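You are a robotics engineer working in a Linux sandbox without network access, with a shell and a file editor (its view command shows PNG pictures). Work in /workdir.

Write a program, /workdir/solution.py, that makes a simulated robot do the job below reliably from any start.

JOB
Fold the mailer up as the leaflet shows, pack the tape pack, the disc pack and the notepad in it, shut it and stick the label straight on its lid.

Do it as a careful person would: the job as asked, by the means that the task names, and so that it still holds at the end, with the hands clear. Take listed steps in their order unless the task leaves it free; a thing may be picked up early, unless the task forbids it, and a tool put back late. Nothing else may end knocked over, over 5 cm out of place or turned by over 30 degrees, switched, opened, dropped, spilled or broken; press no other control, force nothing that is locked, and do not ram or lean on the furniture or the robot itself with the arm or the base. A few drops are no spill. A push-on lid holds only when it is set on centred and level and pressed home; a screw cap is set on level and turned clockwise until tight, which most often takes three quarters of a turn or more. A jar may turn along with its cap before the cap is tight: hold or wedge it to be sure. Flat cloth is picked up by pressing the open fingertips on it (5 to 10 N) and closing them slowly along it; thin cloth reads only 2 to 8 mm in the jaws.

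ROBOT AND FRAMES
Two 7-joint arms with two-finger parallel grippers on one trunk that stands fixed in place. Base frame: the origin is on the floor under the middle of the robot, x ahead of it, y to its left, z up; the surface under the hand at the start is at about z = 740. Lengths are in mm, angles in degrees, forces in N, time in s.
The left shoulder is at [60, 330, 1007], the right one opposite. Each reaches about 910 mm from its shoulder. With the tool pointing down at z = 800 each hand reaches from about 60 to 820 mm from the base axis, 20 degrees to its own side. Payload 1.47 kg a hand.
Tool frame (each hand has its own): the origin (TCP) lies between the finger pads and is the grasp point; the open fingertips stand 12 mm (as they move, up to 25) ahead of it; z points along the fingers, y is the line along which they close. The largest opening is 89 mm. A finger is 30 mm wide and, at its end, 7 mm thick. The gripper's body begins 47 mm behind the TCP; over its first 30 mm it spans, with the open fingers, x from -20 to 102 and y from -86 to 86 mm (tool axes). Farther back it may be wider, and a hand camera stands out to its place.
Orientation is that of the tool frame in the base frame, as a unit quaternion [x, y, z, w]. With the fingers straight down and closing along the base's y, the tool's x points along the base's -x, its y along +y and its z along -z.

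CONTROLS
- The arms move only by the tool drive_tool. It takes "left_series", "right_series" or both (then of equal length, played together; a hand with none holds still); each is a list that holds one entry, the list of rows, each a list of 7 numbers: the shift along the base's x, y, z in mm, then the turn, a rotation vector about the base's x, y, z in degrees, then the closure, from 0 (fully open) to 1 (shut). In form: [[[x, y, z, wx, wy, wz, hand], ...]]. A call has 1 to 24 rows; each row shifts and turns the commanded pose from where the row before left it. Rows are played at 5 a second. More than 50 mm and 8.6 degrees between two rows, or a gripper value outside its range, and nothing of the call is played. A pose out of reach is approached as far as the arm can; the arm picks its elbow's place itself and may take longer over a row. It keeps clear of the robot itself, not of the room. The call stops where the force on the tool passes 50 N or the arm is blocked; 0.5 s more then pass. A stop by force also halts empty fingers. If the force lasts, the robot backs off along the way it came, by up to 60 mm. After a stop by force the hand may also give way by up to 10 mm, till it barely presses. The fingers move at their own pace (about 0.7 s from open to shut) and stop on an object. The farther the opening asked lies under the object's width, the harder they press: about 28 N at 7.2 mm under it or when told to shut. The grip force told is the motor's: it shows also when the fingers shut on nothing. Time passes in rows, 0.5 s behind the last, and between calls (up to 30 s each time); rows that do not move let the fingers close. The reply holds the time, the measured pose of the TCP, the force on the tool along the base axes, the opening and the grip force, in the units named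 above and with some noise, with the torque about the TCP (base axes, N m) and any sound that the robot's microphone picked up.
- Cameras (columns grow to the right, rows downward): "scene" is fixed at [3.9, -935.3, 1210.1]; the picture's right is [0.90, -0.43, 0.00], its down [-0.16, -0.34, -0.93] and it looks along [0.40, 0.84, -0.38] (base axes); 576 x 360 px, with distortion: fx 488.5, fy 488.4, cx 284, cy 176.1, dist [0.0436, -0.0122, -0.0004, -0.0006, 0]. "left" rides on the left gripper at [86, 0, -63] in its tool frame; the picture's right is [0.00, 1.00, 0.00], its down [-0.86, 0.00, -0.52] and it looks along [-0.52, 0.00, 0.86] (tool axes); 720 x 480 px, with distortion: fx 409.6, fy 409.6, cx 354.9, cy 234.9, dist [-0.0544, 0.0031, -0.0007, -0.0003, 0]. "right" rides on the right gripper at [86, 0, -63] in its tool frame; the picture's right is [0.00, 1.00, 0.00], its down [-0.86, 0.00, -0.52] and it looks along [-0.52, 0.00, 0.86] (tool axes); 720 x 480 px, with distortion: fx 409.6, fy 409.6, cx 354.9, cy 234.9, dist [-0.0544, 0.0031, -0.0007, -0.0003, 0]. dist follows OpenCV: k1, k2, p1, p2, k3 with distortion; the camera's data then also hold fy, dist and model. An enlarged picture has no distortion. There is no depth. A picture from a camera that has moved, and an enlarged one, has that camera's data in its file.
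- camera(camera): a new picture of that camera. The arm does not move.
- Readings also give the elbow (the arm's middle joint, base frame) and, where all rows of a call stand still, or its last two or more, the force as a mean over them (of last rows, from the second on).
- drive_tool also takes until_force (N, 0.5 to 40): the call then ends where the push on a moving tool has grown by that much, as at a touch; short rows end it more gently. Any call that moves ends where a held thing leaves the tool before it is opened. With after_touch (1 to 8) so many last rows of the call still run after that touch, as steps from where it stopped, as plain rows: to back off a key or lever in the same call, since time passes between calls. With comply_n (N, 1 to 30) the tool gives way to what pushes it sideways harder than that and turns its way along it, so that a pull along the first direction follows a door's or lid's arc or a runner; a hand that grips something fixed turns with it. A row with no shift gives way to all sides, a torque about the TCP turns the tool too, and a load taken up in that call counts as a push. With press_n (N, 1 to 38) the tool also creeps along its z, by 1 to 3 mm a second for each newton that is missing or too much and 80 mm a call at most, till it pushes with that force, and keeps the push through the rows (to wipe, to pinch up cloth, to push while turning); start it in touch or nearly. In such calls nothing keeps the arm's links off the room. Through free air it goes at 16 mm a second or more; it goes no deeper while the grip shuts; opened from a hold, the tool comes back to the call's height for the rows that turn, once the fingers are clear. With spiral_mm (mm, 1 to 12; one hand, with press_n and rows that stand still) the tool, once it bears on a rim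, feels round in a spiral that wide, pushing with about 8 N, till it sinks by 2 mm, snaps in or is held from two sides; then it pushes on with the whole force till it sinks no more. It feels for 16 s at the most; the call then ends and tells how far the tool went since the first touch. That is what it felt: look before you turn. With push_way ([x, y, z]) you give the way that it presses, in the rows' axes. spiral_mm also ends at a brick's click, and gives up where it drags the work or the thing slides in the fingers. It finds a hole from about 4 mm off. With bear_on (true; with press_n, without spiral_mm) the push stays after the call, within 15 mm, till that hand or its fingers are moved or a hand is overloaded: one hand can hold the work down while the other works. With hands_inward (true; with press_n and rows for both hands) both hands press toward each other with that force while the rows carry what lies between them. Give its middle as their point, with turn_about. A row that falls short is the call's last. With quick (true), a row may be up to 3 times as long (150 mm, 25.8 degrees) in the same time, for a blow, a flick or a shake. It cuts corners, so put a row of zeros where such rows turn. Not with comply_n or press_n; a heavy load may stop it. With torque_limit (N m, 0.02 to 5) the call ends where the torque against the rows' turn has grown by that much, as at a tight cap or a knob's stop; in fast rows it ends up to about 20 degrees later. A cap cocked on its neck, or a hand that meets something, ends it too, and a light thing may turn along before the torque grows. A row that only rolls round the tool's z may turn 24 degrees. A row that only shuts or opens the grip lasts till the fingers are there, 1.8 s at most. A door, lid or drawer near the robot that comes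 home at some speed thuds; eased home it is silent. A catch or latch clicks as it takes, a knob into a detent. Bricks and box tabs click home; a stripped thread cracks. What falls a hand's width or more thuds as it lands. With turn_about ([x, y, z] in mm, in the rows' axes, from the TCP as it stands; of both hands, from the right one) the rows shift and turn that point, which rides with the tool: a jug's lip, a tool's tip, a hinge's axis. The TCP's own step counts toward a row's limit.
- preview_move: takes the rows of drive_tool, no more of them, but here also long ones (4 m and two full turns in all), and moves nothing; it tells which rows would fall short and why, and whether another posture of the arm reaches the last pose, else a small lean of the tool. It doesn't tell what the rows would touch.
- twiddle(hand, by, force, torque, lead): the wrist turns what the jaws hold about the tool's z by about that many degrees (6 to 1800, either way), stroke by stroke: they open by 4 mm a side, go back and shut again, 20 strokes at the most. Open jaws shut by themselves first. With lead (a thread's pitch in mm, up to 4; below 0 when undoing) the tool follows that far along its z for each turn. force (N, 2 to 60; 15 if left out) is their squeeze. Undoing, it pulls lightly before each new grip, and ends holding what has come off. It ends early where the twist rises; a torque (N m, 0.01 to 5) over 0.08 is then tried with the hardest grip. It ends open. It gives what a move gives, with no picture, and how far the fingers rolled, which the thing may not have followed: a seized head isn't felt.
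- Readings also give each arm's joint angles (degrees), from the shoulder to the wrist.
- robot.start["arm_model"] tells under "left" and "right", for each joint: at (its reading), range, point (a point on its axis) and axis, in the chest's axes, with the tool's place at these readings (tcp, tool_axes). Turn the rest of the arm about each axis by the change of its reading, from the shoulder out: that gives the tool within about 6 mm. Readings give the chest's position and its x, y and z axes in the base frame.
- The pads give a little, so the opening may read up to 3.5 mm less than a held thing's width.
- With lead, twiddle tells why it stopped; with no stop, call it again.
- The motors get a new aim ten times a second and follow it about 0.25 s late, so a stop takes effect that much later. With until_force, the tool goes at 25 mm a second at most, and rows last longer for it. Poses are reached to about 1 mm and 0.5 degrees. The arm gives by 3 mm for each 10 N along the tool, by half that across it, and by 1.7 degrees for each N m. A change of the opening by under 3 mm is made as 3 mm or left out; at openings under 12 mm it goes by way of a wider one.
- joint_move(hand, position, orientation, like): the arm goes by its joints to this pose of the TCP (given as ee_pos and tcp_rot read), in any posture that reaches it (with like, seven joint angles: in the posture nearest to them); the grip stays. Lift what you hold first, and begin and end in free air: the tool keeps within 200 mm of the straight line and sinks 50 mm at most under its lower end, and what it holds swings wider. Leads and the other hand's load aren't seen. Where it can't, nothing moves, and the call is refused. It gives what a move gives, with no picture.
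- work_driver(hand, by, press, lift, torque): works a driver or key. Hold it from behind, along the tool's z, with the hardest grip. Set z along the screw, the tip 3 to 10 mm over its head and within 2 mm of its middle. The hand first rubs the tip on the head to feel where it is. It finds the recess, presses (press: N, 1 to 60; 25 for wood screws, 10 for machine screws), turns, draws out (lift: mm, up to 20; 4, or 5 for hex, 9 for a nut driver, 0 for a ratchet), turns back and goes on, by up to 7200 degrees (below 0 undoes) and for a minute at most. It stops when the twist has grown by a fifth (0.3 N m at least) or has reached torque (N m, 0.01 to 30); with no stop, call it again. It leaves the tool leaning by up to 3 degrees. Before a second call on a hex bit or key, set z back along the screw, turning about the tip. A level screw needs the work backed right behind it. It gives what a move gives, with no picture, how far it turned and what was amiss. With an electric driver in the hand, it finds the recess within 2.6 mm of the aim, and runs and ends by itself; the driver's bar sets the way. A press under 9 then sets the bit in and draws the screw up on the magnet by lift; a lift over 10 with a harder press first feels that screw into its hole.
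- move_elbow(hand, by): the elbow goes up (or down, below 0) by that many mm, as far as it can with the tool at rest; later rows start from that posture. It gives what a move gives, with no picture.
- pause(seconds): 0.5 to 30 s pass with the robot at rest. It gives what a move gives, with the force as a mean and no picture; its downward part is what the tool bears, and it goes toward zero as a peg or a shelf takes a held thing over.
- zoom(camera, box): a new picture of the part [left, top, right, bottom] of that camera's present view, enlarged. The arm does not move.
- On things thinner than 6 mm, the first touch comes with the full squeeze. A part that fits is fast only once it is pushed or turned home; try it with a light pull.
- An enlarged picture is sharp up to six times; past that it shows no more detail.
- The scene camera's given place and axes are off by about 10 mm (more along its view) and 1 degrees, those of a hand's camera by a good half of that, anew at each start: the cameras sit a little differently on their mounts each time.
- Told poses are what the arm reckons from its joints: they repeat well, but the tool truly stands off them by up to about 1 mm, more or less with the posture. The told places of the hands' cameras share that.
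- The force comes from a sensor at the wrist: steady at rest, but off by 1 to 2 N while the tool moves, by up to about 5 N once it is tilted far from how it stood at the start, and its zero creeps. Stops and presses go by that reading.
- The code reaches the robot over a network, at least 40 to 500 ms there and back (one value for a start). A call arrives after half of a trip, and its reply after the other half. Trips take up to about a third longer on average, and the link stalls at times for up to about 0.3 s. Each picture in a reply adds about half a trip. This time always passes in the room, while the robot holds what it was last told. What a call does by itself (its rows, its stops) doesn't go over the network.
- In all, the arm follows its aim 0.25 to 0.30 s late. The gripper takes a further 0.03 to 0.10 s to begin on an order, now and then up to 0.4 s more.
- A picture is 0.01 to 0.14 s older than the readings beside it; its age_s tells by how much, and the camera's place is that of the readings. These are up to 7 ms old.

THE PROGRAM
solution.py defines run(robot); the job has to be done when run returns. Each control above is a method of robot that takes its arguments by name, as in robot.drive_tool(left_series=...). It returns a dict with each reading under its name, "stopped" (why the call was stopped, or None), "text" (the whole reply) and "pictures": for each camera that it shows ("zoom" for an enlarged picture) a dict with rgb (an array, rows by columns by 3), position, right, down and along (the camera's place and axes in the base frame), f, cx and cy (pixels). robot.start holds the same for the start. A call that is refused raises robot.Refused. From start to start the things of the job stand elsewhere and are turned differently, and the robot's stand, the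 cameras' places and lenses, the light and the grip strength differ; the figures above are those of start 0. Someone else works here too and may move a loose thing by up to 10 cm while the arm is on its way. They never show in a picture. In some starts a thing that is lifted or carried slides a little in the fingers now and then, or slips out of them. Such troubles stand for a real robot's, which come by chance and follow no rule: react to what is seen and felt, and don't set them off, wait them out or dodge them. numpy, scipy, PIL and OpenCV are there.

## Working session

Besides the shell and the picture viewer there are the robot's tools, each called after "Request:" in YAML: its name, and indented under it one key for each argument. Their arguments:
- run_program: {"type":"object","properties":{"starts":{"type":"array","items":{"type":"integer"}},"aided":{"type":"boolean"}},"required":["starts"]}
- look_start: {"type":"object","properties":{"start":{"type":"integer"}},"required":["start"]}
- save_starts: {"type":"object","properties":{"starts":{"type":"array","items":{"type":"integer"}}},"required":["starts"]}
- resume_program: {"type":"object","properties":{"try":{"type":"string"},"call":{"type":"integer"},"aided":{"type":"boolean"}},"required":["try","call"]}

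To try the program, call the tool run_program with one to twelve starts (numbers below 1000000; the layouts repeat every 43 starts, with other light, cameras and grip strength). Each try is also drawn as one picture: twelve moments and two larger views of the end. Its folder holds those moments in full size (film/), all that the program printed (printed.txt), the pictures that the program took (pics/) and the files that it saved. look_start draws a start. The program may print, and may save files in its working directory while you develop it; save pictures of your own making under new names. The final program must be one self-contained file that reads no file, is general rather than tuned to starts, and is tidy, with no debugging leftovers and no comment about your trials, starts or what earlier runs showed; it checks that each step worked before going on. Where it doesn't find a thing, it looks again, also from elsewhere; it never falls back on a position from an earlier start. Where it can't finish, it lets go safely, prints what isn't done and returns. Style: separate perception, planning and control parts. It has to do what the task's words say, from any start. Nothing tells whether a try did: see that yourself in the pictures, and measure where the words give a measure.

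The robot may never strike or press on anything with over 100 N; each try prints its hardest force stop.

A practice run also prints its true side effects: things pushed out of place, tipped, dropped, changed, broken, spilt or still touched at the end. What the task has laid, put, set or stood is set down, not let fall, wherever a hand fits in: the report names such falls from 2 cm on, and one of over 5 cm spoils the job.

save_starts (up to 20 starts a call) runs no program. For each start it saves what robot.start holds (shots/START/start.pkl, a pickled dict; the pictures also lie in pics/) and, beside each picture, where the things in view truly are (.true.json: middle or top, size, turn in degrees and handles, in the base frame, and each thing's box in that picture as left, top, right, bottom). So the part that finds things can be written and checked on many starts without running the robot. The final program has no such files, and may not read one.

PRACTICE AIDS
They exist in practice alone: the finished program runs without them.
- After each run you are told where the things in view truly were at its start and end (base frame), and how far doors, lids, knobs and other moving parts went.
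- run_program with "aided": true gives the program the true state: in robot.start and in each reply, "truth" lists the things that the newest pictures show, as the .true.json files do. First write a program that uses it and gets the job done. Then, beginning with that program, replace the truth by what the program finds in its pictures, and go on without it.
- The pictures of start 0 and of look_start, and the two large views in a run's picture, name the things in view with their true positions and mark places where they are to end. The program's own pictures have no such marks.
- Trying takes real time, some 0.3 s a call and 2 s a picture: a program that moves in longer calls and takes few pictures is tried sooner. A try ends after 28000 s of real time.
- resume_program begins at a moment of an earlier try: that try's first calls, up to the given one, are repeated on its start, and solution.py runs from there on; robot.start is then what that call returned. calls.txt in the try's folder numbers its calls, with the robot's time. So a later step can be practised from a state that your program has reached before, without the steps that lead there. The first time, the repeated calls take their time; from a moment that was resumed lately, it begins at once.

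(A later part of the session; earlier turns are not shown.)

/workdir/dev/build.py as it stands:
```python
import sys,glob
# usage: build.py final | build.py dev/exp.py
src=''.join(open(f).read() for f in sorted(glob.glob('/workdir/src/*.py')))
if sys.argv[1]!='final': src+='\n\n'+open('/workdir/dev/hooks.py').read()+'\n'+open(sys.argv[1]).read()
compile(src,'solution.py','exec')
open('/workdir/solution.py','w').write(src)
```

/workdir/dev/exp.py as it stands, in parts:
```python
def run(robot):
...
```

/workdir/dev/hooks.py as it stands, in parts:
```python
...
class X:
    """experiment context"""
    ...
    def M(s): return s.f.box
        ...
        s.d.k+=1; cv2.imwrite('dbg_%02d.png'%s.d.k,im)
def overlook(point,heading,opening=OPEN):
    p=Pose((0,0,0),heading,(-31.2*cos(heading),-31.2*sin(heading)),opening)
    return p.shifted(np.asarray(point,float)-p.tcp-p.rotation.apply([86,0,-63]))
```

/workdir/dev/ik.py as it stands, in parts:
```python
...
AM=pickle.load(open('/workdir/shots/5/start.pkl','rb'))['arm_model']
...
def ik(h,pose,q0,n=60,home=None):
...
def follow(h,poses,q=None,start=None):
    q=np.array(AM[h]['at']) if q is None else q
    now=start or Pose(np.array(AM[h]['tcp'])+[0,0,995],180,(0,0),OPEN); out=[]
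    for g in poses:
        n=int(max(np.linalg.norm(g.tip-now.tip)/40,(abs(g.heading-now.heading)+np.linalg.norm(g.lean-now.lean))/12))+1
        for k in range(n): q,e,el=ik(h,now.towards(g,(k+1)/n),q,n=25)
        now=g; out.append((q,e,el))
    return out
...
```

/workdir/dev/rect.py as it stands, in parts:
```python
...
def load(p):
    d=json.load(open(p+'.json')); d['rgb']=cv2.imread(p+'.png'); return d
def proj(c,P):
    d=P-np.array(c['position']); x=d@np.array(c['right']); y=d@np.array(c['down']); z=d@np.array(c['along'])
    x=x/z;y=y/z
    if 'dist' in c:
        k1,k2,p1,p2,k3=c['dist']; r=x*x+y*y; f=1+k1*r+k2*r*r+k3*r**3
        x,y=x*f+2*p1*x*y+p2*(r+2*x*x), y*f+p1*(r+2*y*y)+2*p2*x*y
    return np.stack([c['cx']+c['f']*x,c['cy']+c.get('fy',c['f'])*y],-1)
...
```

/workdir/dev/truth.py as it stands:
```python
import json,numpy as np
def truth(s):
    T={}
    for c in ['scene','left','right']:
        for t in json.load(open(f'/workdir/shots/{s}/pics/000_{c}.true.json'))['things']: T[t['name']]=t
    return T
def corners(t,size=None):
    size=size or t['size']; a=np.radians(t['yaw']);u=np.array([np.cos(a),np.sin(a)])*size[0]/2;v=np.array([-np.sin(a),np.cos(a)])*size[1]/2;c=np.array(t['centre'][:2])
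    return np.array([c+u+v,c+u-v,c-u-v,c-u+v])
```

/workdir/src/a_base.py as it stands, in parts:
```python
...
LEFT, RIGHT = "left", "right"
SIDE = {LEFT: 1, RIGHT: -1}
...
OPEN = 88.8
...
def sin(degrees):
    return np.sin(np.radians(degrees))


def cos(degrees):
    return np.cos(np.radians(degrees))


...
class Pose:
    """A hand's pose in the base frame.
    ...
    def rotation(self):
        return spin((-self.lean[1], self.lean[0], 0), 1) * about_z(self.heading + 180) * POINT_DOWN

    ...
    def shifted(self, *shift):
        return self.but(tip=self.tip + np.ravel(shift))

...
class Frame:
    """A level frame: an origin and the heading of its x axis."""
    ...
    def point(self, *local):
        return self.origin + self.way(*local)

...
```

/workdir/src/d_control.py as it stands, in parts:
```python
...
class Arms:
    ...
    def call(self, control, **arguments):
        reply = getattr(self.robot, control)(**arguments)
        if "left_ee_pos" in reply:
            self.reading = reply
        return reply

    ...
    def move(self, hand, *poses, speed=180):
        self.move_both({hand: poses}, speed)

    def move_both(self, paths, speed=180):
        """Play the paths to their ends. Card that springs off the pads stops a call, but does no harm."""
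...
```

```bash
cd /workdir
cat > dev/t1.py <<'E'
exec(open('/workdir/dev/ik.py').read())
from truth import *
print(AM['right']['range'])
print({truth(s)['mailer']['foot_top_z'][0] for s in range(45)},{truth(s)['label']['centre'][2] for s in range(45)})
def overlook(point,heading,lean=31.2,opening=OPEN):
    p=Pose((0,0,0),heading,(-lean*cos(heading),-lean*sin(heading)),opening)
    return p.shifted(np.asarray(point,float)-p.tcp-p.rotation.apply([86,0,-63]))
B=Frame((0,0,740),0)
for h in SIDE:
    s=SIDE[h]
    for q,e,el in follow(h,[overlook((500,s*190,1280),180+s*180)]): print(h,q,e,el)
    for c in ((350,-170),(350,0),(570,-60),(520,-210)):
        P=[overlook((500,s*190,1280),180+s*180),overlook((c[0]+60,c[1],1180),180+s*180),overlook((c[0]+60,c[1],1120),180+s*90),overlook((c[0]-120,c[1],1080),180+s*10,0)]
        print(h,c,[(int(e),int(q[3])) for q,e,el in follow(h,P)])
E
python3 dev/t1.py
```

```text
[[-175.0, 175.0], [-116.0, 118.0], [-175.0, 175.0], [-3.0, 181.0], [-175.0, 175.0], [-95.0, 178.0], [-175.0, 175.0]]
{740.0} {815.0}
left [ -1. -33.  18. 122.   1.  60.  17.] 0.0020870174550565663 [ -59.  311. 1279.]
left (350, -170) [(0, 122), (0, 93), (0, 111), (0, 91)]
left (350, 0) [(0, 122), (0, 127), (0, 131), (0, 123)]
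left (570, -60) [(0, 122), (0, 83), (0, 76), (0, 70)]
left (520, -210) [(0, 122), (0, 47), (0, 64), (3, 19)]
right [ 36. -31.  -8. 121. -21.  63.  34.] 0.0017805961396929618 [ -22. -399. 1284.]
right (350, -170) [(0, 121), (0, 146), (0, 137), (0, 138)]
right (350, 0) [(0, 121), (0, 126), (0, 132), (0, 123)]
right (570, -60) [(0, 121), (0, 105), (0, 86), (0, 93)]
right (520, -210) [(0, 121), (0, 128), (0, 99), (0, 116)]
```

```bash
cd /workdir && python3 - <<'E'
s=open('dev/hooks.py').read()
s=s.replace('''def overlook(point,heading,opening=OPEN):
    p=Pose((0,0,0),heading,(-31.2*cos(heading),-31.2*sin(heading)),opening)''','''    def keep(s,h,tag):
        p=s.arms.call('camera',camera=h)['pictures'][h]; s.d.k+=1
        pickle.dump(dict(pic=p,hand=h,tag=tag,T=s.d.T,seen=s.d.seen,reading={k:v for k,v in s.arms.reading.items() if k not in('pictures','truth')}),open('look_%02d_%s.pkl'%(s.d.k,tag),'wb'))
def overlook(point,heading,opening=OPEN,lean=31.2):
    p=Pose((0,0,0),heading,(-lean*cos(heading),-lean*sin(heading)),opening)''')
open('dev/hooks.py','w').write(s)
E
cat > dev/exp.py <<'E'
def run(robot):
    x=X(robot); a=x.arms; x.auto=False; M=x.M
    a.move_both({h:[overlook((500,s*190,1280),180+s*180)] for h,s in SIDE.items()},speed=240)
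    for h in SIDE: x.keep(h,'survey')
    c=M.point(70,0,0)
    t=x.d.T['label']['centre']; g=x.d.T['goods board']['centre']
    a.move(LEFT,overlook((g[0],g[1],1100),270),speed=240); x.keep(LEFT,'goods')
    for h,s in ((RIGHT,-1),(LEFT,1)):
        for p in (overlook(c+(0,0,440),180+s*180),overlook(c+(0,0,400),180+s*90),overlook(M.point(-130,s*40,320),180+s*10,lean=0)):
            a.move(h,p,speed=240); x.keep(h,'cal')
        if h==RIGHT: a.move(RIGHT,overlook((t[0],t[1],1080),0),speed=240); x.keep(RIGHT,'label')
E
python3 dev/build.py dev/exp.py
```

```text
(no output)
```

Request:
run_program:
  starts: [1,4,16,23,28]
  aided: true

```text
start 1: the program ran to its end; ended at 38 s after 21 calls; force stops 0; side effects: none; picture: runs/051_start1/film.png
truly, at the start (base frame, mm): mailer middle [487.0, -132.0, 741.0], turned -102.0 degrees; tape pack middle [653.0, 237.0, 756.0], turned 95.0 degrees; mailer inside top [491.0, -133.0, 743.0], turned -102.0 degrees; disc pack middle [554.0, 234.0, 756.0], turned 88.0 degrees; notepad middle [454.0, 231.0, 756.0], turned 97.0 degrees; label middle [397.0, -486.0, 815.0], turned -72.0 degrees; mailer front wall middle [392.0, -111.0, 741.0], turned to 0.0 degrees (shut 90.0, open 0.0); mailer right front ear middle [366.0, -236.0, 741.0], turned to -0.0 degrees (shut 90.0, open 0.0); mailer right outer wall middle [457.0, -269.0, 741.0], turned to 0.0 degrees (shut 90.0, open 0.0); mailer left inner wall middle [534.0, 82.0, 741.0], turned to 0.0 degrees (shut 90.0, open 0.0); mailer left wall top middle [526.0, 43.0, 741.0], turned to 0.0 degrees (shut 90.0, open 0.0); mailer left front ear middle [420.0, 13.0, 741.0], turned to -0.0 degrees (shut 90.0, open 0.0); mailer right wall top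 middle [449.0, -308.0, 741.0], turned to 0.0 degrees (shut 90.0, open 0.0); mailer back wall middle [583.0, -153.0, 741.0], turned to -0.0 degrees (shut 90.0, open 0.0); goods board middle [554.0, 234.0, 744.0], turned 92.0 degrees; mailer left outer wall middle [517.0, 5.0, 741.0], turned to 0.0 degrees (shut 90.0, open 0.0)
truly, at the end (base frame, mm): mailer middle [487.0, -132.0, 741.0], turned -102.0 degrees; tape pack middle [653.0, 237.0, 756.0], turned 95.0 degrees; mailer inside top [491.0, -133.0, 743.0], turned -102.0 degrees; disc pack middle [554.0, 234.0, 756.0], turned 88.0 degrees; notepad middle [454.0, 231.0, 756.0], turned 97.0 degrees; label middle [397.0, -486.0, 815.0], turned -72.0 degrees; label feeder middle [432.0, -475.0, 777.0], turned -72.0 degrees; mailer left front ear middle [420.0, 13.0, 741.0], turned to -0.0 degrees (shut 90.0, open 0.0); mailer left outer wall middle [517.0, 5.0, 741.0], turned to 0.0 degrees (shut 90.0, open 0.0); mailer front wall middle [392.0, -111.0, 741.0], turned to 0.0 degrees (shut 90.0, open 0.0); mailer left wall top middle [526.0, 43.0, 741.0], turned to 0.0 degrees (shut 90.0, open 0.0); mailer right inner wall middle [440.0, -346.0, 741.0], turned to 0.0 degrees (shut 90.0, open 0.0); mailer left inner wall middle [534.0, 82.0, 741.0], turned to 0.0 degrees (shut 90.0, open 0.0); mailer left back ear middle [609.0, -28.0, 741.0], turned to 0.0 degrees (shut 90.0, open 0.0); mailer back wall middle [583.0, -153.0, 741.0], turned to -0.0 degrees (shut 90.0, open 0.0); mailer right wall top middle [449.0, -308.0, 741.0], turned to 0.0 degrees (shut 90.0, open 0.0)
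truly, parts that move: mailer front wall turns from 90 (shut) to 0 (open) degrees: 0 at the start, 0 to 0 on the way, 0 at the end; mailer right front ear turns from 90 (shut) to 0 (open) degrees: -0 at the start, -0 to -0 on the way, -0 at the end; mailer right outer wall turns from 90 (shut) to 0 (open) degrees: 0 at the start, 0 to 0 on the way, 0 at the end; mailer left inner wall turns from 90 (shut) to 0 (open) degrees: 0 at the start, 0 to 0 on the way, 0 at the end; mailer left wall top turns from 90 (shut) to 0 (open) degrees: 0 at the start, 0 to 0 on the way, 0 at the end; mailer left front ear turns from 90 (shut) to 0 (open) degrees: -0 at the start, -0 to -0 on the way, -0 at the end; mailer right wall top turns from 90 (shut) to 0 (open) degrees: 0 at the start, 0 to 0 on the way, 0 at the end; mailer back wall turns from 90 (shut) to 0 (open) degrees: -0 at the start, -0 to -0 on the way, -0 at the end

start 4: the program ran to its end; ended at 31 s after 21 calls; force stops 0; side effects: none; picture: runs/051_start4/film.png
truly, at the start (base frame, mm): mailer middle [543.0, -29.0, 741.0], turned -111.0 degrees; tape pack middle [490.0, 289.0, 756.0], turned 6.0 degrees; mailer inside top [547.0, -30.0, 743.0], turned -111.0 degrees; disc pack middle [484.0, 389.0, 756.0], turned -1.0 degrees; notepad middle [478.0, 489.0, 756.0], turned 8.0 degrees; label middle [501.0, -437.0, 815.0], turned -70.0 degrees; goods board middle [484.0, 389.0, 744.0], turned 3.0 degrees; mailer left inner wall middle [623.0, 175.0, 741.0], turned to 0.0 degrees (shut 90.0, open 0.0); mailer left front ear middle [500.0, 125.0, 741.0], turned to -0.0 degrees (shut 90.0, open 0.0); mailer left wall top middle [609.0, 139.0, 741.0], turned to 0.0 degrees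 (shut 90.0, open 0.0); mailer right front ear middle [407.0, -113.0, 741.0], turned to -0.0 degrees (shut 90.0, open 0.0); mailer left outer wall middle [594.0, 102.0, 741.0], turned to 0.0 degrees (shut 90.0, open 0.0); mailer front wall middle [452.0, 7.0, 741.0], turned to 0.0 degrees (shut 90.0, open 0.0); mailer right outer wall middle [493.0, -159.0, 741.0], turned to 0.0 degrees (shut 90.0, open 0.0); mailer right wall top middle [478.0, -196.0, 741.0], turned to 0.0 degrees (shut 90.0, open 0.0); mailer right inner wall middle [464.0, -233.0, 741.0], turned to 0.0 degrees (shut 90.0, open 0.0)
truly, at the end (base frame, mm): mailer middle [543.0, -29.0, 741.0], turned -111.0 degrees; tape pack middle [490.0, 289.0, 756.0], turned 6.0 degrees; mailer inside top [547.0, -30.0, 743.0], turned -111.0 degrees; disc pack middle [484.0, 389.0, 756.0], turned -1.0 degrees; notepad middle [478.0, 489.0, 756.0], turned 8.0 degrees; label middle [501.0, -437.0, 815.0], turned -70.0 degrees; label feeder middle [536.0, -424.0, 777.0], turned -70.0 degrees; mailer left front ear middle [500.0, 125.0, 741.0], turned to -0.0 degrees (shut 90.0, open 0.0); mailer left outer wall middle [594.0, 102.0, 741.0], turned to 0.0 degrees (shut 90.0, open 0.0); mailer front wall middle [452.0, 7.0, 741.0], turned to 0.0 degrees (shut 90.0, open 0.0); mailer left wall top middle [609.0, 139.0, 741.0], turned to 0.0 degrees (shut 90.0, open 0.0); mailer left inner wall middle [623.0, 175.0, 741.0], turned to 0.0 degrees (shut 90.0, open 0.0); mailer left back ear middle [680.0, 55.0, 741.0], turned to 0.0 degrees (shut 90.0, open 0.0); mailer back wall middle [635.0, -64.0, 741.0], turned to -0.0 degrees (shut 90.0, open 0.0); mailer right inner wall middle [464.0, -233.0, 741.0], turned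 to 0.0 degrees (shut 90.0, open 0.0); mailer right front ear middle [407.0, -113.0, 741.0], turned to -0.0 degrees (shut 90.0, open 0.0)
truly, parts that move: mailer left inner wall turns from 90 (shut) to 0 (open) degrees: 0 at the start, 0 to 0 on the way, 0 at the end; mailer left front ear turns from 90 (shut) to 0 (open) degrees: -0 at the start, -0 to -0 on the way, -0 at the end; mailer left wall top turns from 90 (shut) to 0 (open) degrees: 0 at the start, 0 to 0 on the way, 0 at the end; mailer right front ear turns from 90 (shut) to 0 (open) degrees: -0 at the start, -0 to -0 on the way, -0 at the end; mailer left outer wall turns from 90 (shut) to 0 (open) degrees: 0 at the start, 0 to 0 on the way, 0 at the end; mailer front wall turns from 90 (shut) to 0 (open) degrees: 0 at the start, 0 to 0 on the way, 0 at the end; mailer right outer wall turns from 90 (shut) to 0 (open) degrees: 0 at the start, 0 to 0 on the way, 0 at the end; mailer right wall top turns from 90 (shut) to 0 (open) degrees: 0 at the start, 0 to 0 on the way, 0 at the end
   >> 1 left hand out of reach, approached as far as the arm can: row 8 (row 8: joint 7 at its end (1 is at the shoulder); short by 6.0 mm and 5.0 degrees)
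   >> 2 left hand out of reach, approached as far as the arm can: row 1 (row 1: joint 7 at its end (1 is at the shoulder); short by 9.0 mm and 7.0 degrees)
   >> 5 left hand out of reach, approached as far as the arm can: row 1 (row 1: joint 7 at its end (1 is at the shoulder); short by 12.0 mm and 5.0 degrees)
   >> 16 left hand out of reach, approached as far as the arm can: row 1 (row 1: joint 7 at its end (1 is at the shoulder); short by 18.0 mm and 7.0 degrees)
   >> 18 left hand out of reach, approached as far as the arm can: row 1 (row 1: joint 7 at its end (1 is at the shoulder); short by 33.0 mm and 5.0 degrees)

start 16: the program ran to its end; ended at 39 s after 21 calls; force stops 0; side effects: none; picture: runs/051_start16/film.png
truly, at the start (base frame, mm): mailer middle [349.0, -86.0, 741.0], turned -66.0 degrees; tape pack middle [282.0, 253.0, 756.0], turned -87.0 degrees; mailer inside top [352.0, -85.0, 743.0], turned -66.0 degrees; disc pack middle [382.0, 254.0, 756.0], turned -94.0 degrees; notepad middle [482.0, 255.0, 756.0], turned -85.0 degrees; label middle [263.0, -345.0, 815.0], turned -105.0 degrees; mailer right back ear middle [488.0, -165.0, 741.0], turned to 0.0 degrees (shut 90.0, open 0.0); mailer back wall middle [439.0, -47.0, 741.0], turned to -0.0 degrees (shut 90.0, open 0.0); mailer right outer wall middle [405.0, -215.0, 741.0], turned to 0.0 degrees (shut 90.0, open 0.0); mailer right lid wing middle [575.0, -118.0, 741.0], turned to 0.0 degrees (shut 90.0, open 0.0); mailer lid middle [527.0, -9.0, 741.0], turned to -0.0 degrees (shut 90.0, open 0.0); mailer right wall top middle [421.0, -251.0, 741.0], turned to 0.0 degrees (shut 90.0, open 0.0); mailer right inner wall middle [436.0, -287.0, 741.0], turned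 to 0.0 degrees (shut 90.0, open 0.0); mailer front wall middle [259.0, -125.0, 741.0], turned to 0.0 degrees (shut 90.0, open 0.0); goods board middle [382.0, 254.0, 744.0], turned -90.0 degrees; mailer left back ear middle [387.0, 69.0, 741.0], turned to 0.0 degrees (shut 90.0, open 0.0)
truly, at the end (base frame, mm): mailer middle [349.0, -86.0, 741.0], turned -66.0 degrees; tape pack middle [282.0, 253.0, 756.0], turned -87.0 degrees; mailer inside top [352.0, -85.0, 743.0], turned -66.0 degrees; disc pack middle [382.0, 254.0, 756.0], turned -94.0 degrees; notepad middle [482.0, 255.0, 756.0], turned -85.0 degrees; label middle [263.0, -345.0, 815.0], turned -105.0 degrees; label feeder middle [299.0, -354.0, 777.0], turned -105.0 degrees; mailer front wall middle [259.0, -125.0, 741.0], turned to 0.0 degrees (shut 90.0, open 0.0); mailer right front ear middle [311.0, -242.0, 741.0], turned to -0.0 degrees (shut 90.0, open 0.0); mailer left front ear middle [209.0, -8.0, 741.0], turned to -0.0 degrees (shut 90.0, open 0.0); mailer left outer wall middle [293.0, 42.0, 741.0], turned to 0.0 degrees (shut 90.0, open 0.0); mailer back wall middle [439.0, -47.0, 741.0], turned to -0.0 degrees (shut 90.0, open 0.0); mailer right outer wall middle [405.0, -215.0, 741.0], turned to 0.0 degrees (shut 90.0, open 0.0); mailer left wall top middle [277.0, 79.0, 741.0], turned to 0.0 degrees (shut 90.0, open 0.0); mailer left back ear middle [387.0, 69.0, 741.0], turned to 0.0 degrees (shut 90.0, open 0.0); mailer right wall top middle [421.0, -251.0, 741.0], turned to 0.0 degrees (shut 90.0, open 0.0)
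truly, parts that move: mailer right back ear turns from 90 (shut) to 0 (open) degrees: 0 at the start, 0 to 0 on the way, 0 at the end; mailer back wall turns from 90 (shut) to 0 (open) degrees: -0 at the start, -0 to -0 on the way, -0 at the end; mailer right outer wall turns from 90 (shut) to 0 (open) degrees: 0 at the start, 0 to 0 on the way, 0 at the end; mailer right lid wing turns from 90 (shut) to 0 (open) degrees: 0 at the start, 0 to 0 on the way, 0 at the end; mailer lid turns from 90 (shut) to 0 (open) degrees: -0 at the start, -0 to -0 on the way, -0 at the end; mailer right wall top turns from 90 (shut) to 0 (open) degrees: 0 at the start, 0 to 0 on the way, 0 at the end; mailer right inner wall turns from 90 (shut) to 0 (open) degrees: 0 at the start, 0 to 0 on the way, 0 at the end; mailer front wall turns from 90 (shut) to 0 (open) degrees: 0 at the start, 0 to 0 on the way, 0 at the end
   >> 14 right hand out of reach, approached as far as the arm can: row 2 (row 2: joint 2 at its end (1 is at the shoulder); short by 5.0 mm and 3.0 degrees)

start 23: the program ran to its end; ended at 29 s after 21 calls; force stops 0; side effects: none; picture: runs/051_start23/film.png
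truly, at the start (base frame, mm): mailer middle [470.0, -27.0, 741.0], turned -61.0 degrees; tape pack middle [368.0, 327.0, 756.0], turned -82.0 degrees; mailer inside top [473.0, -25.0, 743.0], turned -61.0 degrees; disc pack middle [468.0, 336.0, 756.0], turned -89.0 degrees; notepad middle [567.0, 344.0, 756.0], turned -80.0 degrees; label middle [383.0, -402.0, 815.0], turned -81.0 degrees; sponge middle [130.0, 688.0, 876.0]; mailer right front ear middle [448.0, -186.0, 741.0], turned to -0.0 degrees (shut 90.0, open 0.0); mailer front wall middle [385.0, -75.0, 741.0], turned to 0.0 degrees (shut 90.0, open 0.0); mailer right outer wall middle [538.0, -149.0, 741.0], turned to 0.0 degrees (shut 90.0, open 0.0); mailer right wall top middle [558.0, -184.0, 741.0], turned to 0.0 degrees (shut 90.0, open 0.0); mailer right inner wall middle [577.0, -218.0, 741.0], turned to 0.0 degrees (shut 90.0, open 0.0); mailer right back ear middle [617.0, -91.0, 741.0], turned to 0.0 degrees (shut 90.0, open 0.0); mailer back wall middle [555.0, 21.0, 741.0], turned to -0.0 degrees (shut 90.0, open 0.0); mailer left front ear middle [323.0, 36.0, 741.0], turned to -0.0 degrees (shut 90.0, open 0.0); label feeder middle [419.0, -396.0, 777.0], turned -81.0 degrees
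truly, at the end (base frame, mm): mailer middle [470.0, -27.0, 741.0], turned -61.0 degrees; tape pack middle [368.0, 327.0, 756.0], turned -82.0 degrees; mailer inside top [473.0, -25.0, 743.0], turned -61.0 degrees; disc pack middle [468.0, 336.0, 756.0], turned -89.0 degrees; notepad middle [567.0, 344.0, 756.0], turned -80.0 degrees; label middle [383.0, -402.0, 815.0], turned -81.0 degrees; label feeder middle [419.0, -396.0, 777.0], turned -81.0 degrees; goods board middle [468.0, 336.0, 744.0], turned -85.0 degrees; mailer left inner wall middle [362.0, 164.0, 741.0], turned to 0.0 degrees (shut 90.0, open 0.0); mailer right front ear middle [448.0, -186.0, 741.0], turned to -0.0 degrees (shut 90.0, open 0.0); mailer left wall top middle [381.0, 129.0, 741.0], turned to 0.0 degrees (shut 90.0, open 0.0); mailer left back ear middle [491.0, 131.0, 741.0], turned to 0.0 degrees (shut 90.0, open 0.0); mailer left outer wall middle [401.0, 95.0, 741.0], turned to 0.0 degrees (shut 90.0, open 0.0); mailer left lid wing middle [581.0, 172.0, 741.0], turned to 0.0 degrees (shut 90.0, open 0.0); mailer right inner wall middle [577.0, -218.0, 741.0], turned to 0.0 degrees (shut 90.0, open 0.0); mailer right wall top middle [558.0, -184.0, 741.0], turned to 0.0 degrees (shut 90.0, open 0.0)
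truly, parts that move: mailer right front ear turns from 90 (shut) to 0 (open) degrees: -0 at the start, -0 to -0 on the way, -0 at the end; mailer front wall turns from 90 (shut) to 0 (open) degrees: 0 at the start, 0 to 0 on the way, 0 at the end; mailer right outer wall turns from 90 (shut) to 0 (open) degrees: 0 at the start, 0 to 0 on the way, 0 at the end; mailer right wall top turns from 90 (shut) to 0 (open) degrees: 0 at the start, 0 to 0 on the way, 0 at the end; mailer right inner wall turns from 90 (shut) to 0 (open) degrees: 0 at the start, 0 to 0 on the way, 0 at the end; mailer right back ear turns from 90 (shut) to 0 (open) degrees: 0 at the start, 0 to 0 on the way, 0 at the end; mailer back wall turns from 90 (shut) to 0 (open) degrees: -0 at the start, -0 to -0 on the way, -0 at the end; mailer left front ear turns from 90 (shut) to 0 (open) degrees: -0 at the start, -0 to -0 on the way, -0 at the end
   >> 1 left hand out of reach, approached as far as the arm can: row 14 (row 14: the arm would meet the robot's body; short by 15.0 mm and 5.0 degrees)
   >> 2 left hand out of reach, approached as far as the arm can: row 1 (row 1: the arm would meet the robot's body; short by 19.0 mm and 7.0 degrees)
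   >> 5 left hand out of reach, approached as far as the arm can: row 1 (row 1: the arm would meet the robot's body; short by 26.0 mm and 7.0 degrees)
   >> 16 left hand out of reach, approached as far as the arm can: row 1 (row 1: the arm would meet the robot's body; short by 31.0 mm and 7.0 degrees)
   >> 18 left hand out of reach, approached as far as the arm can: row 1 (row 1: the arm would meet the robot's body; short by 45.0 mm and 4.0 degrees)
   >> 20 left hand out of reach, approached as far as the arm can: row 5 (row 5: the arm would meet the robot's body; short by 40.0 mm and 7.0 degrees)

start 28: the program ran to its end; ended at 39 s after 21 calls; force stops 0; side effects: none; picture: runs/051_start28/film.png
truly, at the start (base frame, mm): mailer middle [394.0, -74.0, 741.0], turned -119.0 degrees; tape pack middle [323.0, 288.0, 756.0], turned -87.0 degrees; mailer inside top [398.0, -76.0, 743.0], turned -119.0 degrees; disc pack middle [423.0, 289.0, 756.0], turned -94.0 degrees; notepad middle [523.0, 289.0, 756.0], turned -85.0 degrees; label middle [345.0, -400.0, 815.0], turned -110.0 degrees; mailer back wall middle [480.0, -122.0, 741.0], turned to -0.0 degrees (shut 90.0, open 0.0); mailer left back ear middle [541.0, -9.0, 741.0], turned to 0.0 degrees (shut 90.0, open 0.0); mailer lid middle [565.0, -168.0, 741.0], turned to -0.0 degrees (shut 90.0, open 0.0); mailer right back ear middle [417.0, -233.0, 741.0], turned to 0.0 degrees (shut 90.0, open 0.0); mailer left outer wall middle [462.0, 48.0, 741.0], turned to 0.0 degrees (shut 90.0, open 0.0); mailer right outer wall middle [327.0, -197.0, 741.0], turned to 0.0 degrees (shut 90.0, open 0.0); mailer front wall middle [309.0, -27.0, 741.0], turned to 0.0 degrees (shut 90.0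, open 0.0); goods board middle [423.0, 289.0, 744.0], turned -90.0 degrees; mailer left lid wing middle [622.0, -64.0, 741.0], turned to 0.0 degrees (shut 90.0, open 0.0); mailer right lid wing middle [507.0, -273.0, 741.0], turned to 0.0 degrees (shut 90.0, open 0.0)
truly, at the end (base frame, mm): mailer middle [394.0, -74.0, 741.0], turned -119.0 degrees; tape pack middle [323.0, 288.0, 756.0], turned -87.0 degrees; mailer inside top [398.0, -76.0, 743.0], turned -119.0 degrees; disc pack middle [423.0, 289.0, 756.0], turned -94.0 degrees; notepad middle [523.0, 289.0, 756.0], turned -85.0 degrees; label middle [345.0, -400.0, 815.0], turned -110.0 degrees; label feeder middle [380.0, -412.0, 777.0], turned -110.0 degrees; mailer left front ear middle [371.0, 84.0, 741.0], turned to -0.0 degrees (shut 90.0, open 0.0); mailer left outer wall middle [462.0, 48.0, 741.0], turned to 0.0 degrees (shut 90.0, open 0.0); mailer right inner wall middle [289.0, -266.0, 741.0], turned to 0.0 degrees (shut 90.0, open 0.0); mailer front wall middle [309.0, -27.0, 741.0], turned to 0.0 degrees (shut 90.0, open 0.0); mailer left wall top middle [481.0, 83.0, 741.0], turned to 0.0 degrees (shut 90.0, open 0.0); mailer right wall top middle [308.0, -232.0, 741.0], turned to 0.0 degrees (shut 90.0, open 0.0); mailer left inner wall middle [500.0, 117.0, 741.0], turned to 0.0 degrees (shut 90.0, open 0.0); mailer left back ear middle [541.0, -9.0, 741.0], turned to 0.0 degrees (shut 90.0, open 0.0); mailer right back ear middle [417.0, -233.0, 741.0], turned to 0.0 degrees (shut 90.0, open 0.0)
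truly, parts that move: mailer back wall turns from 90 (shut) to 0 (open) degrees: -0 at the start, -0 to -0 on the way, -0 at the end; mailer left back ear turns from 90 (shut) to 0 (open) degrees: 0 at the start, 0 to 0 on the way, 0 at the end; mailer lid turns from 90 (shut) to 0 (open) degrees: -0 at the start, -0 to -0 on the way, -0 at the end; mailer right back ear turns from 90 (shut) to 0 (open) degrees: 0 at the start, 0 to 0 on the way, 0 at the end; mailer left outer wall turns from 90 (shut) to 0 (open) degrees: 0 at the start, 0 to 0 on the way, 0 at the end; mailer right outer wall turns from 90 (shut) to 0 (open) degrees: 0 at the start, 0 to 0 on the way, 0 at the end; mailer front wall turns from 90 (shut) to 0 (open) degrees: 0 at the start, 0 to 0 on the way, 0 at the end; mailer left lid wing turns from 90 (shut) to 0 (open) degrees: 0 at the start, 0 to 0 on the way, 0 at the end
```

```bash
cd /workdir && python3 - <<'E'
import pickle,numpy as np,glob,cv2
np.set_printoptions(precision=0,suppress=True,linewidth=200)
for s in list(range(0,45)):
    st=pickle.load(open(f'shots/{s}/start.pkl','rb'))
    if s==0: print([k for k in st])
    L,R=np.array(st['left_joint angles']),np.array(st['right_joint angles'])
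    if s<6 or s==23 or abs(L[6]+153)>15 or abs(R[6]+150)>15 or s>42: print(s,L,R,np.array(st['left_ee_pos']),np.array(st['right_ee_pos']),st['chest position'],np.array(st['left_tcp_rot'])*100)
f=sorted(glob.glob('runs/051_start16/look*.pkl'))
a=[pickle.load(open(x,'rb'))['pic']['rgb'][...,::-1] for x in f]
for x in f: d=pickle.load(open(x,'rb')); print(x[-18:],np.array(d['reading'][d['hand']+'_joint angles']))
a=[a[i] for i in (0,1,2,3,4,5,6,7,9)]
cv2.imwrite('v/m.png',cv2.resize(np.vstack([np.hstack(a[i:i+3]) for i in (0,3,6)]),None,fx=.8,fy=.8,interpolation=cv2.INTER_AREA))
print({k:v for k,v in d['pic'].items() if k!='rgb'})
E
```

```text
['stopped', 'text', 'time', 'left_ee_pos', 'left_tcp_rot', 'left_wrist_force', 'left_torque', 'left_grip_width', 'left_grasp_force', 'left_joint angles', 'left_elbow', 'right_ee_pos', 'right_tcp_rot', 'right_wrist_force', 'right_torque', 'right_grip_width', 'right_grasp_force', 'right_joint angles', 'right_elbow', 'chest position', 'chest axes', 'pictures', 'arm_model']
0 [  40.  -14.  -14.  120.   -4.   73. -153.] [  43.   -8.  -14.  113.   -2.   75. -150.] [ 433.  163. 1031.] [ 446. -122. 1046.] [0.1, 0.0, 1007.0] [  0. 100.   0.   0.]
1 [  52.  -10.  -22.  115.   -4.   74. -149.] [  83.  -22.  -50.  119.  -18.   76. -140.] [ 444.  132. 1039.] [ 433. -162. 1034.] [-0.0, -0.0, 1007.1] [ -0. 100.   0.   0.]
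2 [  27.   -6.    2.  110.    0.   76. -151.] [  82.  -26.  -51.  126.  -21.   72. -139.] [ 450.  111. 1051.] [ 428. -178. 1004.] [-0.0, 0.1, 1007.0] [ -0. 100.   0.  -0.]
3 [  40.   -9.  -12.  119.   -2.   70. -151.] [ 111.  -42.  -86.   98.  -42.   86. -151.] [ 442.  135. 1013.] [ 572. -331. 1017.] [0.0, 0.1, 1006.9] [  0. 100.   0.   0.]
4 [  76.   68. -113.  116.   60.  100.  133.] [  46.  -15.   -8.  114.   -2.   81. -141.] [498. 335. 986.] [ 382.  -87. 1080.] [-0.2, -0.1, 1007.0] [  0. 100.   0.   0.]
5 [  37.  -23.  -16.  122.   -6.   80. -156.] [  80.  -30.  -49.  126.  -23.   76. -139.] [ 409.  216. 1066.] [ 420. -195. 1017.] [0.1, 0.1, 1007.0] [  0. 100.   0.   0.]
8 [  26.   -5.    3.  121.    0.   64. -151.] [-65. -40.  45. 122.  27.  89. 151.] [448. 115. 978.] [ 411. -340. 1069.] [-0.2, -0.1, 1007.1] [ -0. 100.   0.   0.]
21 [-55. -27.  45. 124.  19.  76. 162.] [  38.  -11.    1.  113.    0.   78. -141.] [ 446.  334. 1028.] [ 387.  -62. 1066.] [-0.2, 0.0, 1007.0] [  0. 100.   0.   0.]
23 [-26. -16. -24. 126.  -7.  68. 134.] [  53.   -9.  -24.  122.   -4.   67. -150.] [306. 646. 999.] [ 443. -133.  993.] [-0.0, 0.0, 1007.1] [  0. 100.   0.  -0.]
27 [-54. -27.  45. 123.  19.  77. 163.] [  30.   -4.    0.  117.    0.   67. -150.] [ 448.  325. 1032.] [ 452. -102.  995.] [-0.1, -0.0, 1007.1] [  0. 100.   0.   0.]
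34 [  82.  -40.  -48.  126.  -29.   84. -135.] [  30.   -4.    0.  114.    0.   71. -150.] [ 404.  225. 1041.] [ 452. -100. 1017.] [0.1, 0.1, 1007.0] [  0. 100.   0.   0.]
39 [-81. -19.  61. 122.  18.  69. 152.] [  23.    7.   15.  107.   -2.   66. -141.] [478. 427. 990.] [462. -21. 979.] [0.1, -0.0, 1007.0] [  0. 100.   0.   0.]
40 [-59. -24.  46. 124.  18.  74. 160.] [  37.  -12.    2.  112.    0.   80. -141.] [ 455.  366. 1021.] [ 386.  -67. 1076.] [-0.1, 0.0, 1007.0] [  0. 100.   0.   0.]
41 [  36.  -26.  -16.  126.   -7.   80. -157.] [ 106.  -32.  -71.  121.  -31.   73. -133.] [ 397.  238. 1060.] [ 462. -168.  983.] [-0.1, 0.0, 1007.2] [ -0. 100.   0.   0.]
43 [  38.  -19.  -16.  128.   -5.   70. -155.] [  86.  -22.  -50.  113.  -17.   82. -140.] [ 419.  197. 1011.] [ 437. -156. 1070.] [0.1, -0.1, 1007.0] [  0. 100.   0.   0.]
44 [  92.  -27.  -67.  118.  -26.   75. -145.] [  82.  -25.  -49.  120.  -19.   78. -140.] [ 482.  230. 1011.] [ 430. -170. 1040.] [-0.1, 0.0, 1007.0] [  0. 100.   0.   0.]
look_01_survey.pkl [  4. -33.  15. 122.  -2.  60.  19.]
look_02_survey.pkl [  2. -33.  16. 122.  -0.  60.  18.]
/look_03_goods.pkl [ 33. -36. -39. 142.  10.  69. -94.]
16/look_04_cal.pkl [  6. -38.  37. 135.   2.  52.  40.]
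16/look_05_cal.pkl [ 37. -21. -15. 132.  28.  59. -80.]
16/look_06_cal.pkl [  43.  -35.  -13.  142.   -8.   72. -135.]
/look_07_label.pkl [ -24. -116.    2.  177.   14.   91.  -24.]
16/look_08_cal.pkl [ -4. -20.  58. 117. -10.  56.  59.]
16/look_09_cal.pkl [ 22. -11.  12. 124.  36.  54. -74.]
16/look_10_cal.pkl [  34.    1.   27.  111.   -1.   68. -109.]
{'position': array([ 215., -101., 1059.]), 'right': array([-0.,  1., -0.]), 'down': array([1., 0., 1.]), 'along': array([ 1.,  0., -1.]), 'f': 409.6, 'cx': 354.9, 'cy': 234.9, 'fy': 409.6, 'dist': array([-0.,  0., -0., -0.,  0.]), 'model': 'radial', 'age_s': 0.117}
```

View /workdir/v/m.png

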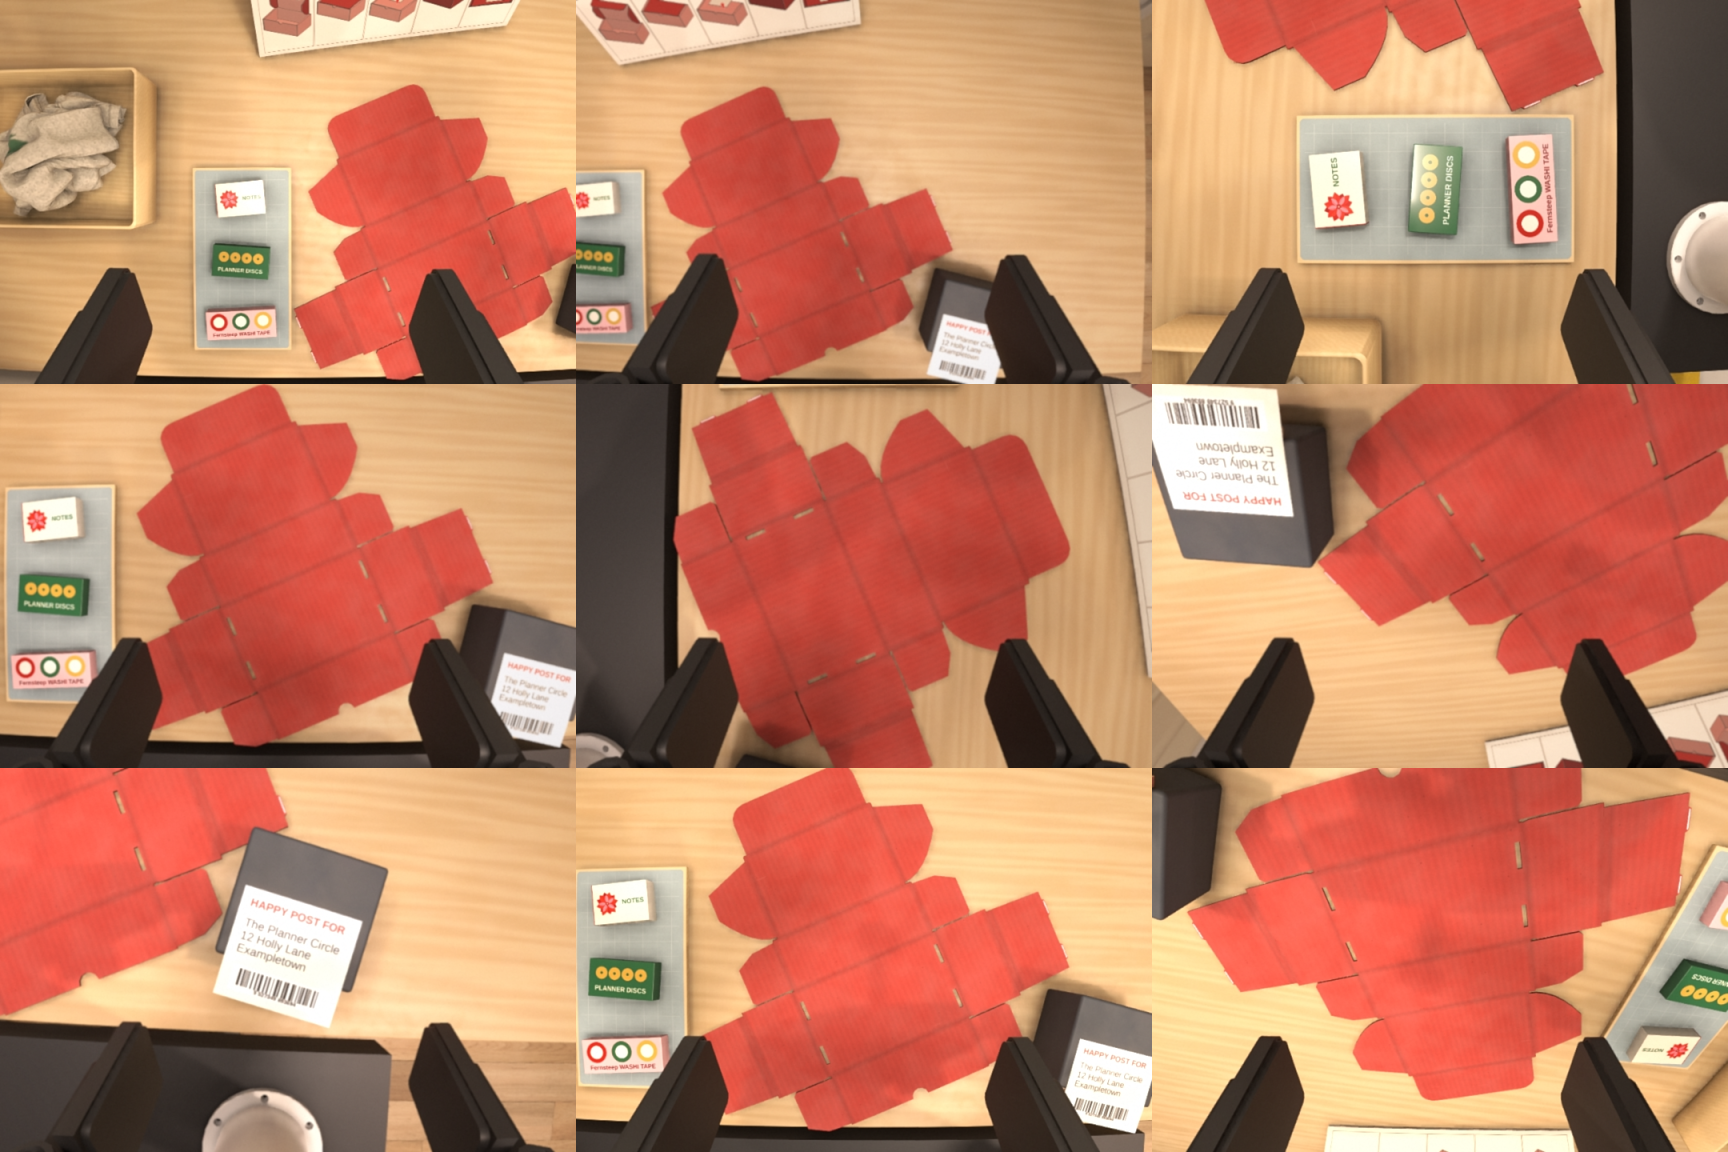

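```bash
cd /workdir && python3 - <<'E'
import pickle,numpy as np,glob,cv2
L=lambda s,k:pickle.load(open(glob.glob(f'runs/051_start{s}/look_{k:02d}*')[0],'rb'))['pic']['rgb'][...,::-1]
a=L(16,10); up=lambda c,k:cv2.resize(c,None,fx=k,fy=k,interpolation=cv2.INTER_CUBIC)
r1=np.hstack([up(a[10:130,560:700],3),up(a[170:290,30:170],3),up(a[260:380,440:580],3),up(a[0:120,60:200],3)])
r2=np.hstack([cv2.resize(L(s,3),(420,280),interpolation=cv2.INTER_AREA) for s in (1,4,23,28)])
r3=np.hstack([cv2.resize(L(s,7),(420,280),interpolation=cv2.INTER_AREA) for s in (1,4,23,28)])
cv2.imwrite('v/m.png',np.vstack([r1,r2,r3]))
E
```

```text
(no output)
```

View /workdir/v/m.png

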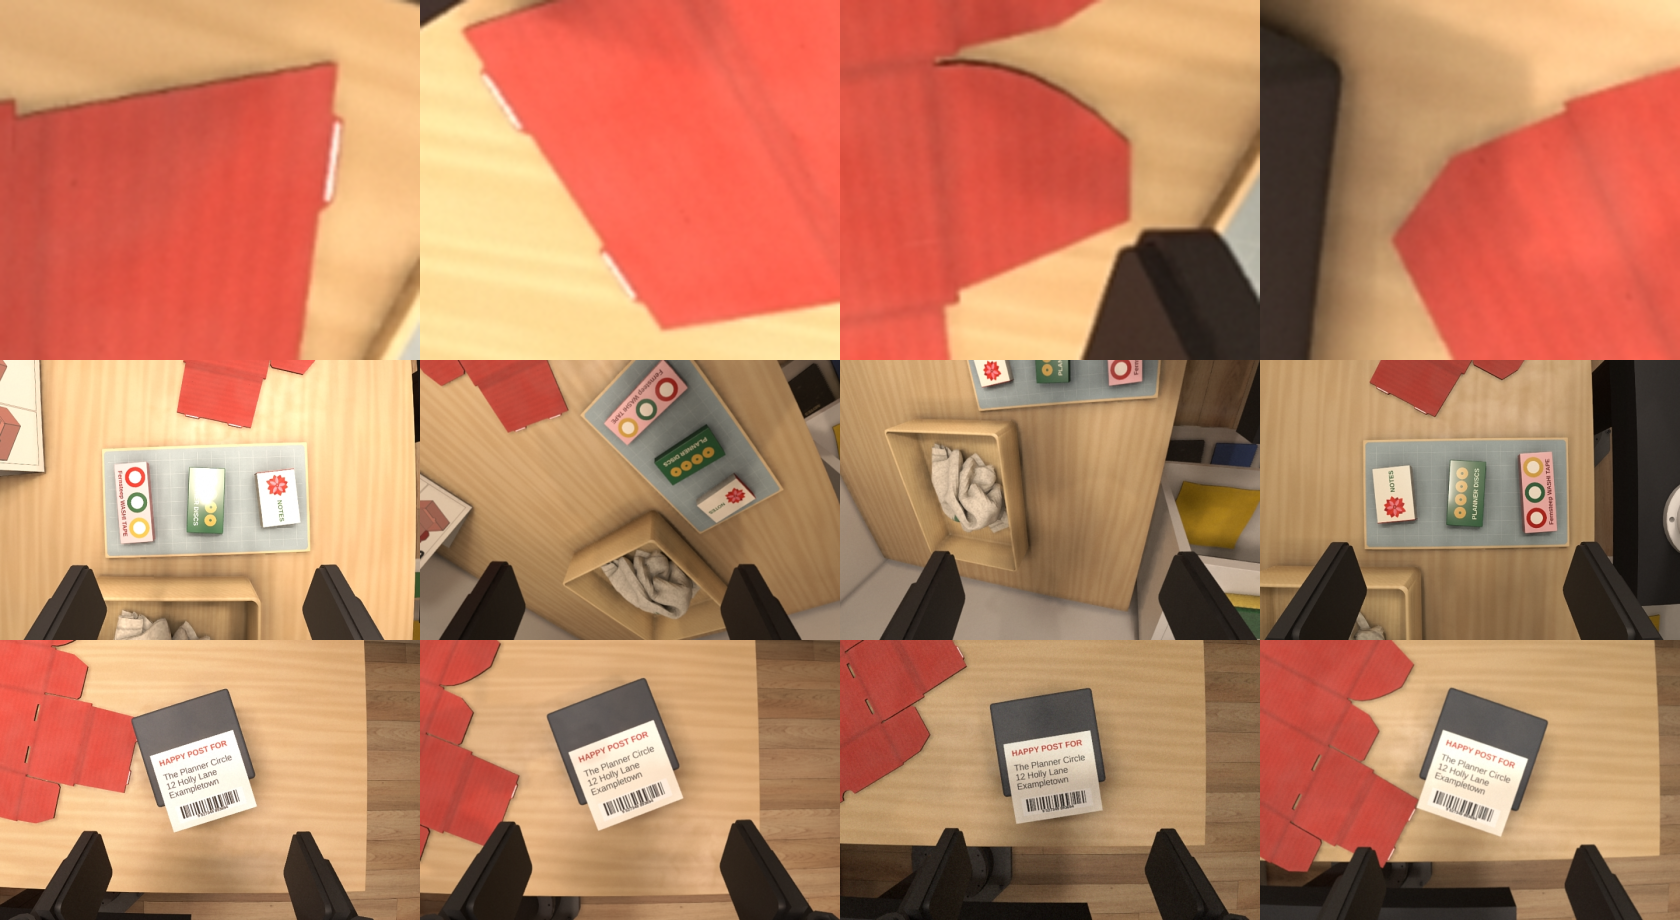

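```bash
cd /workdir && cat > dev/t2.py <<'E'
import sys,pickle,glob; sys.path.insert(0,'/workdir/dev')
import numpy as np,cv2
from rect import proj
from truth import *
np.set_printoptions(precision=2,suppress=True,linewidth=200)
S={}
def samp(name,c,t,pts,z):
    a=np.radians(t['yaw']);R=np.array([[np.cos(a),np.sin(a)],[-np.sin(a),np.cos(a)]])
    P=np.c_[np.array(pts)@R+t['centre'][:2],np.full(len(pts),z)]
    if ((P-c['position'])@c['along']).min()<50: return
    uv=proj(c,P).round().astype(int); h,w=c['rgb'].shape[:2]
    if (uv<3).any() or (uv[:,0]>w-3).any() or (uv[:,1]>(325 if w==720 else 355)).any(): return
    v=np.median(c['rgb'][uv[:,1],uv[:,0]],0)+4
    S.setdefault(name,[]).append([np.log(v[0]/v[1]),np.log(v[1]/v[2]),v.max()])
g=lambda a,b:[(x,y) for x in np.linspace(-a,a,9) for y in np.linspace(-b,b,7)]
def do(c,T):
    M=T['mailer']; samp('card',c,M,np.array(g(40,20))+(0,100),743); samp('wood',c,M,np.array(g(10,10))+(200,170),740);samp('wood',c,M,np.array(g(10,10))+(-130,300),740)
    for n,a,b in (('tape pack',52,20),('disc pack',42,22),('notepad',34,23),('label',45,42)):
        if n in T: samp(n,c,T[n],[p for p in g(a,b) if abs(p[0])==a or abs(p[1])==b],T[n]['foot_top_z'][1])
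    if 'goods board' in T: samp('mat',c,T['goods board'],np.array(g(30,3))+(0,50),748)
    samp('feeder',c,T['label'],np.array(g(30,5))+(0,70),815)
for s in range(45):
    st=pickle.load(open(f'shots/{s}/start.pkl','rb'))
    for h in ('left','right'): do(st['pictures'][h],truth(s))
for f in glob.glob('runs/051*/look*'):
    d=pickle.load(open(f,'rb')); do(d['pic'],d['T'])
for n,v in S.items(): v=np.array(v); print(n,len(v),*[np.percentile(v[:,k],[0,3,50,97,100]) for k in range(3)])
E
python3 dev/t2.py
```

```text
notepad 56 [-0.02 -0.    0.07  0.16  0.19] [0.   0.04 0.12 0.18 0.19] [130.5  143.28 237.25 259.   259.  ]
mat 59 [-0.08 -0.06 -0.01  0.04  0.07] [-0.01  0.01  0.06  0.09  0.11] [109.   116.92 163.   213.04 225.  ]
card 94 [0.85 0.88 0.94 0.98 1.01] [0.08 0.11 0.18 0.21 0.24] [147.   159.16 194.   245.63 254.  ]
wood 108 [0.08 0.14 0.21 0.25 0.26] [0.14 0.27 0.33 0.38 0.39] [144.   176.63 222.   259.   259.  ]
tape pack 20 [0.04 0.04 0.27 0.37 0.39] [-0.02 -0.01  0.08  0.38  0.49] [130.5  140.47 223.75 259.   259.  ]
disc pack 53 [-0.6  -0.58 -0.43  0.    0.04] [0.03 0.06 0.38 0.53 0.54] [ 70.    73.8  114.   174.94 184.5 ]
feeder 20 [-0.03 -0.02  0.04  0.08  0.08] [-0.06 -0.04  0.03  0.05  0.05] [ 63.    72.69  94.5  124.01 128.  ]
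label 7 [0.   0.   0.06 0.1  0.1 ] [0.   0.   0.07 0.12 0.12] [155.   164.09 245.5  259.   259.  ]
```

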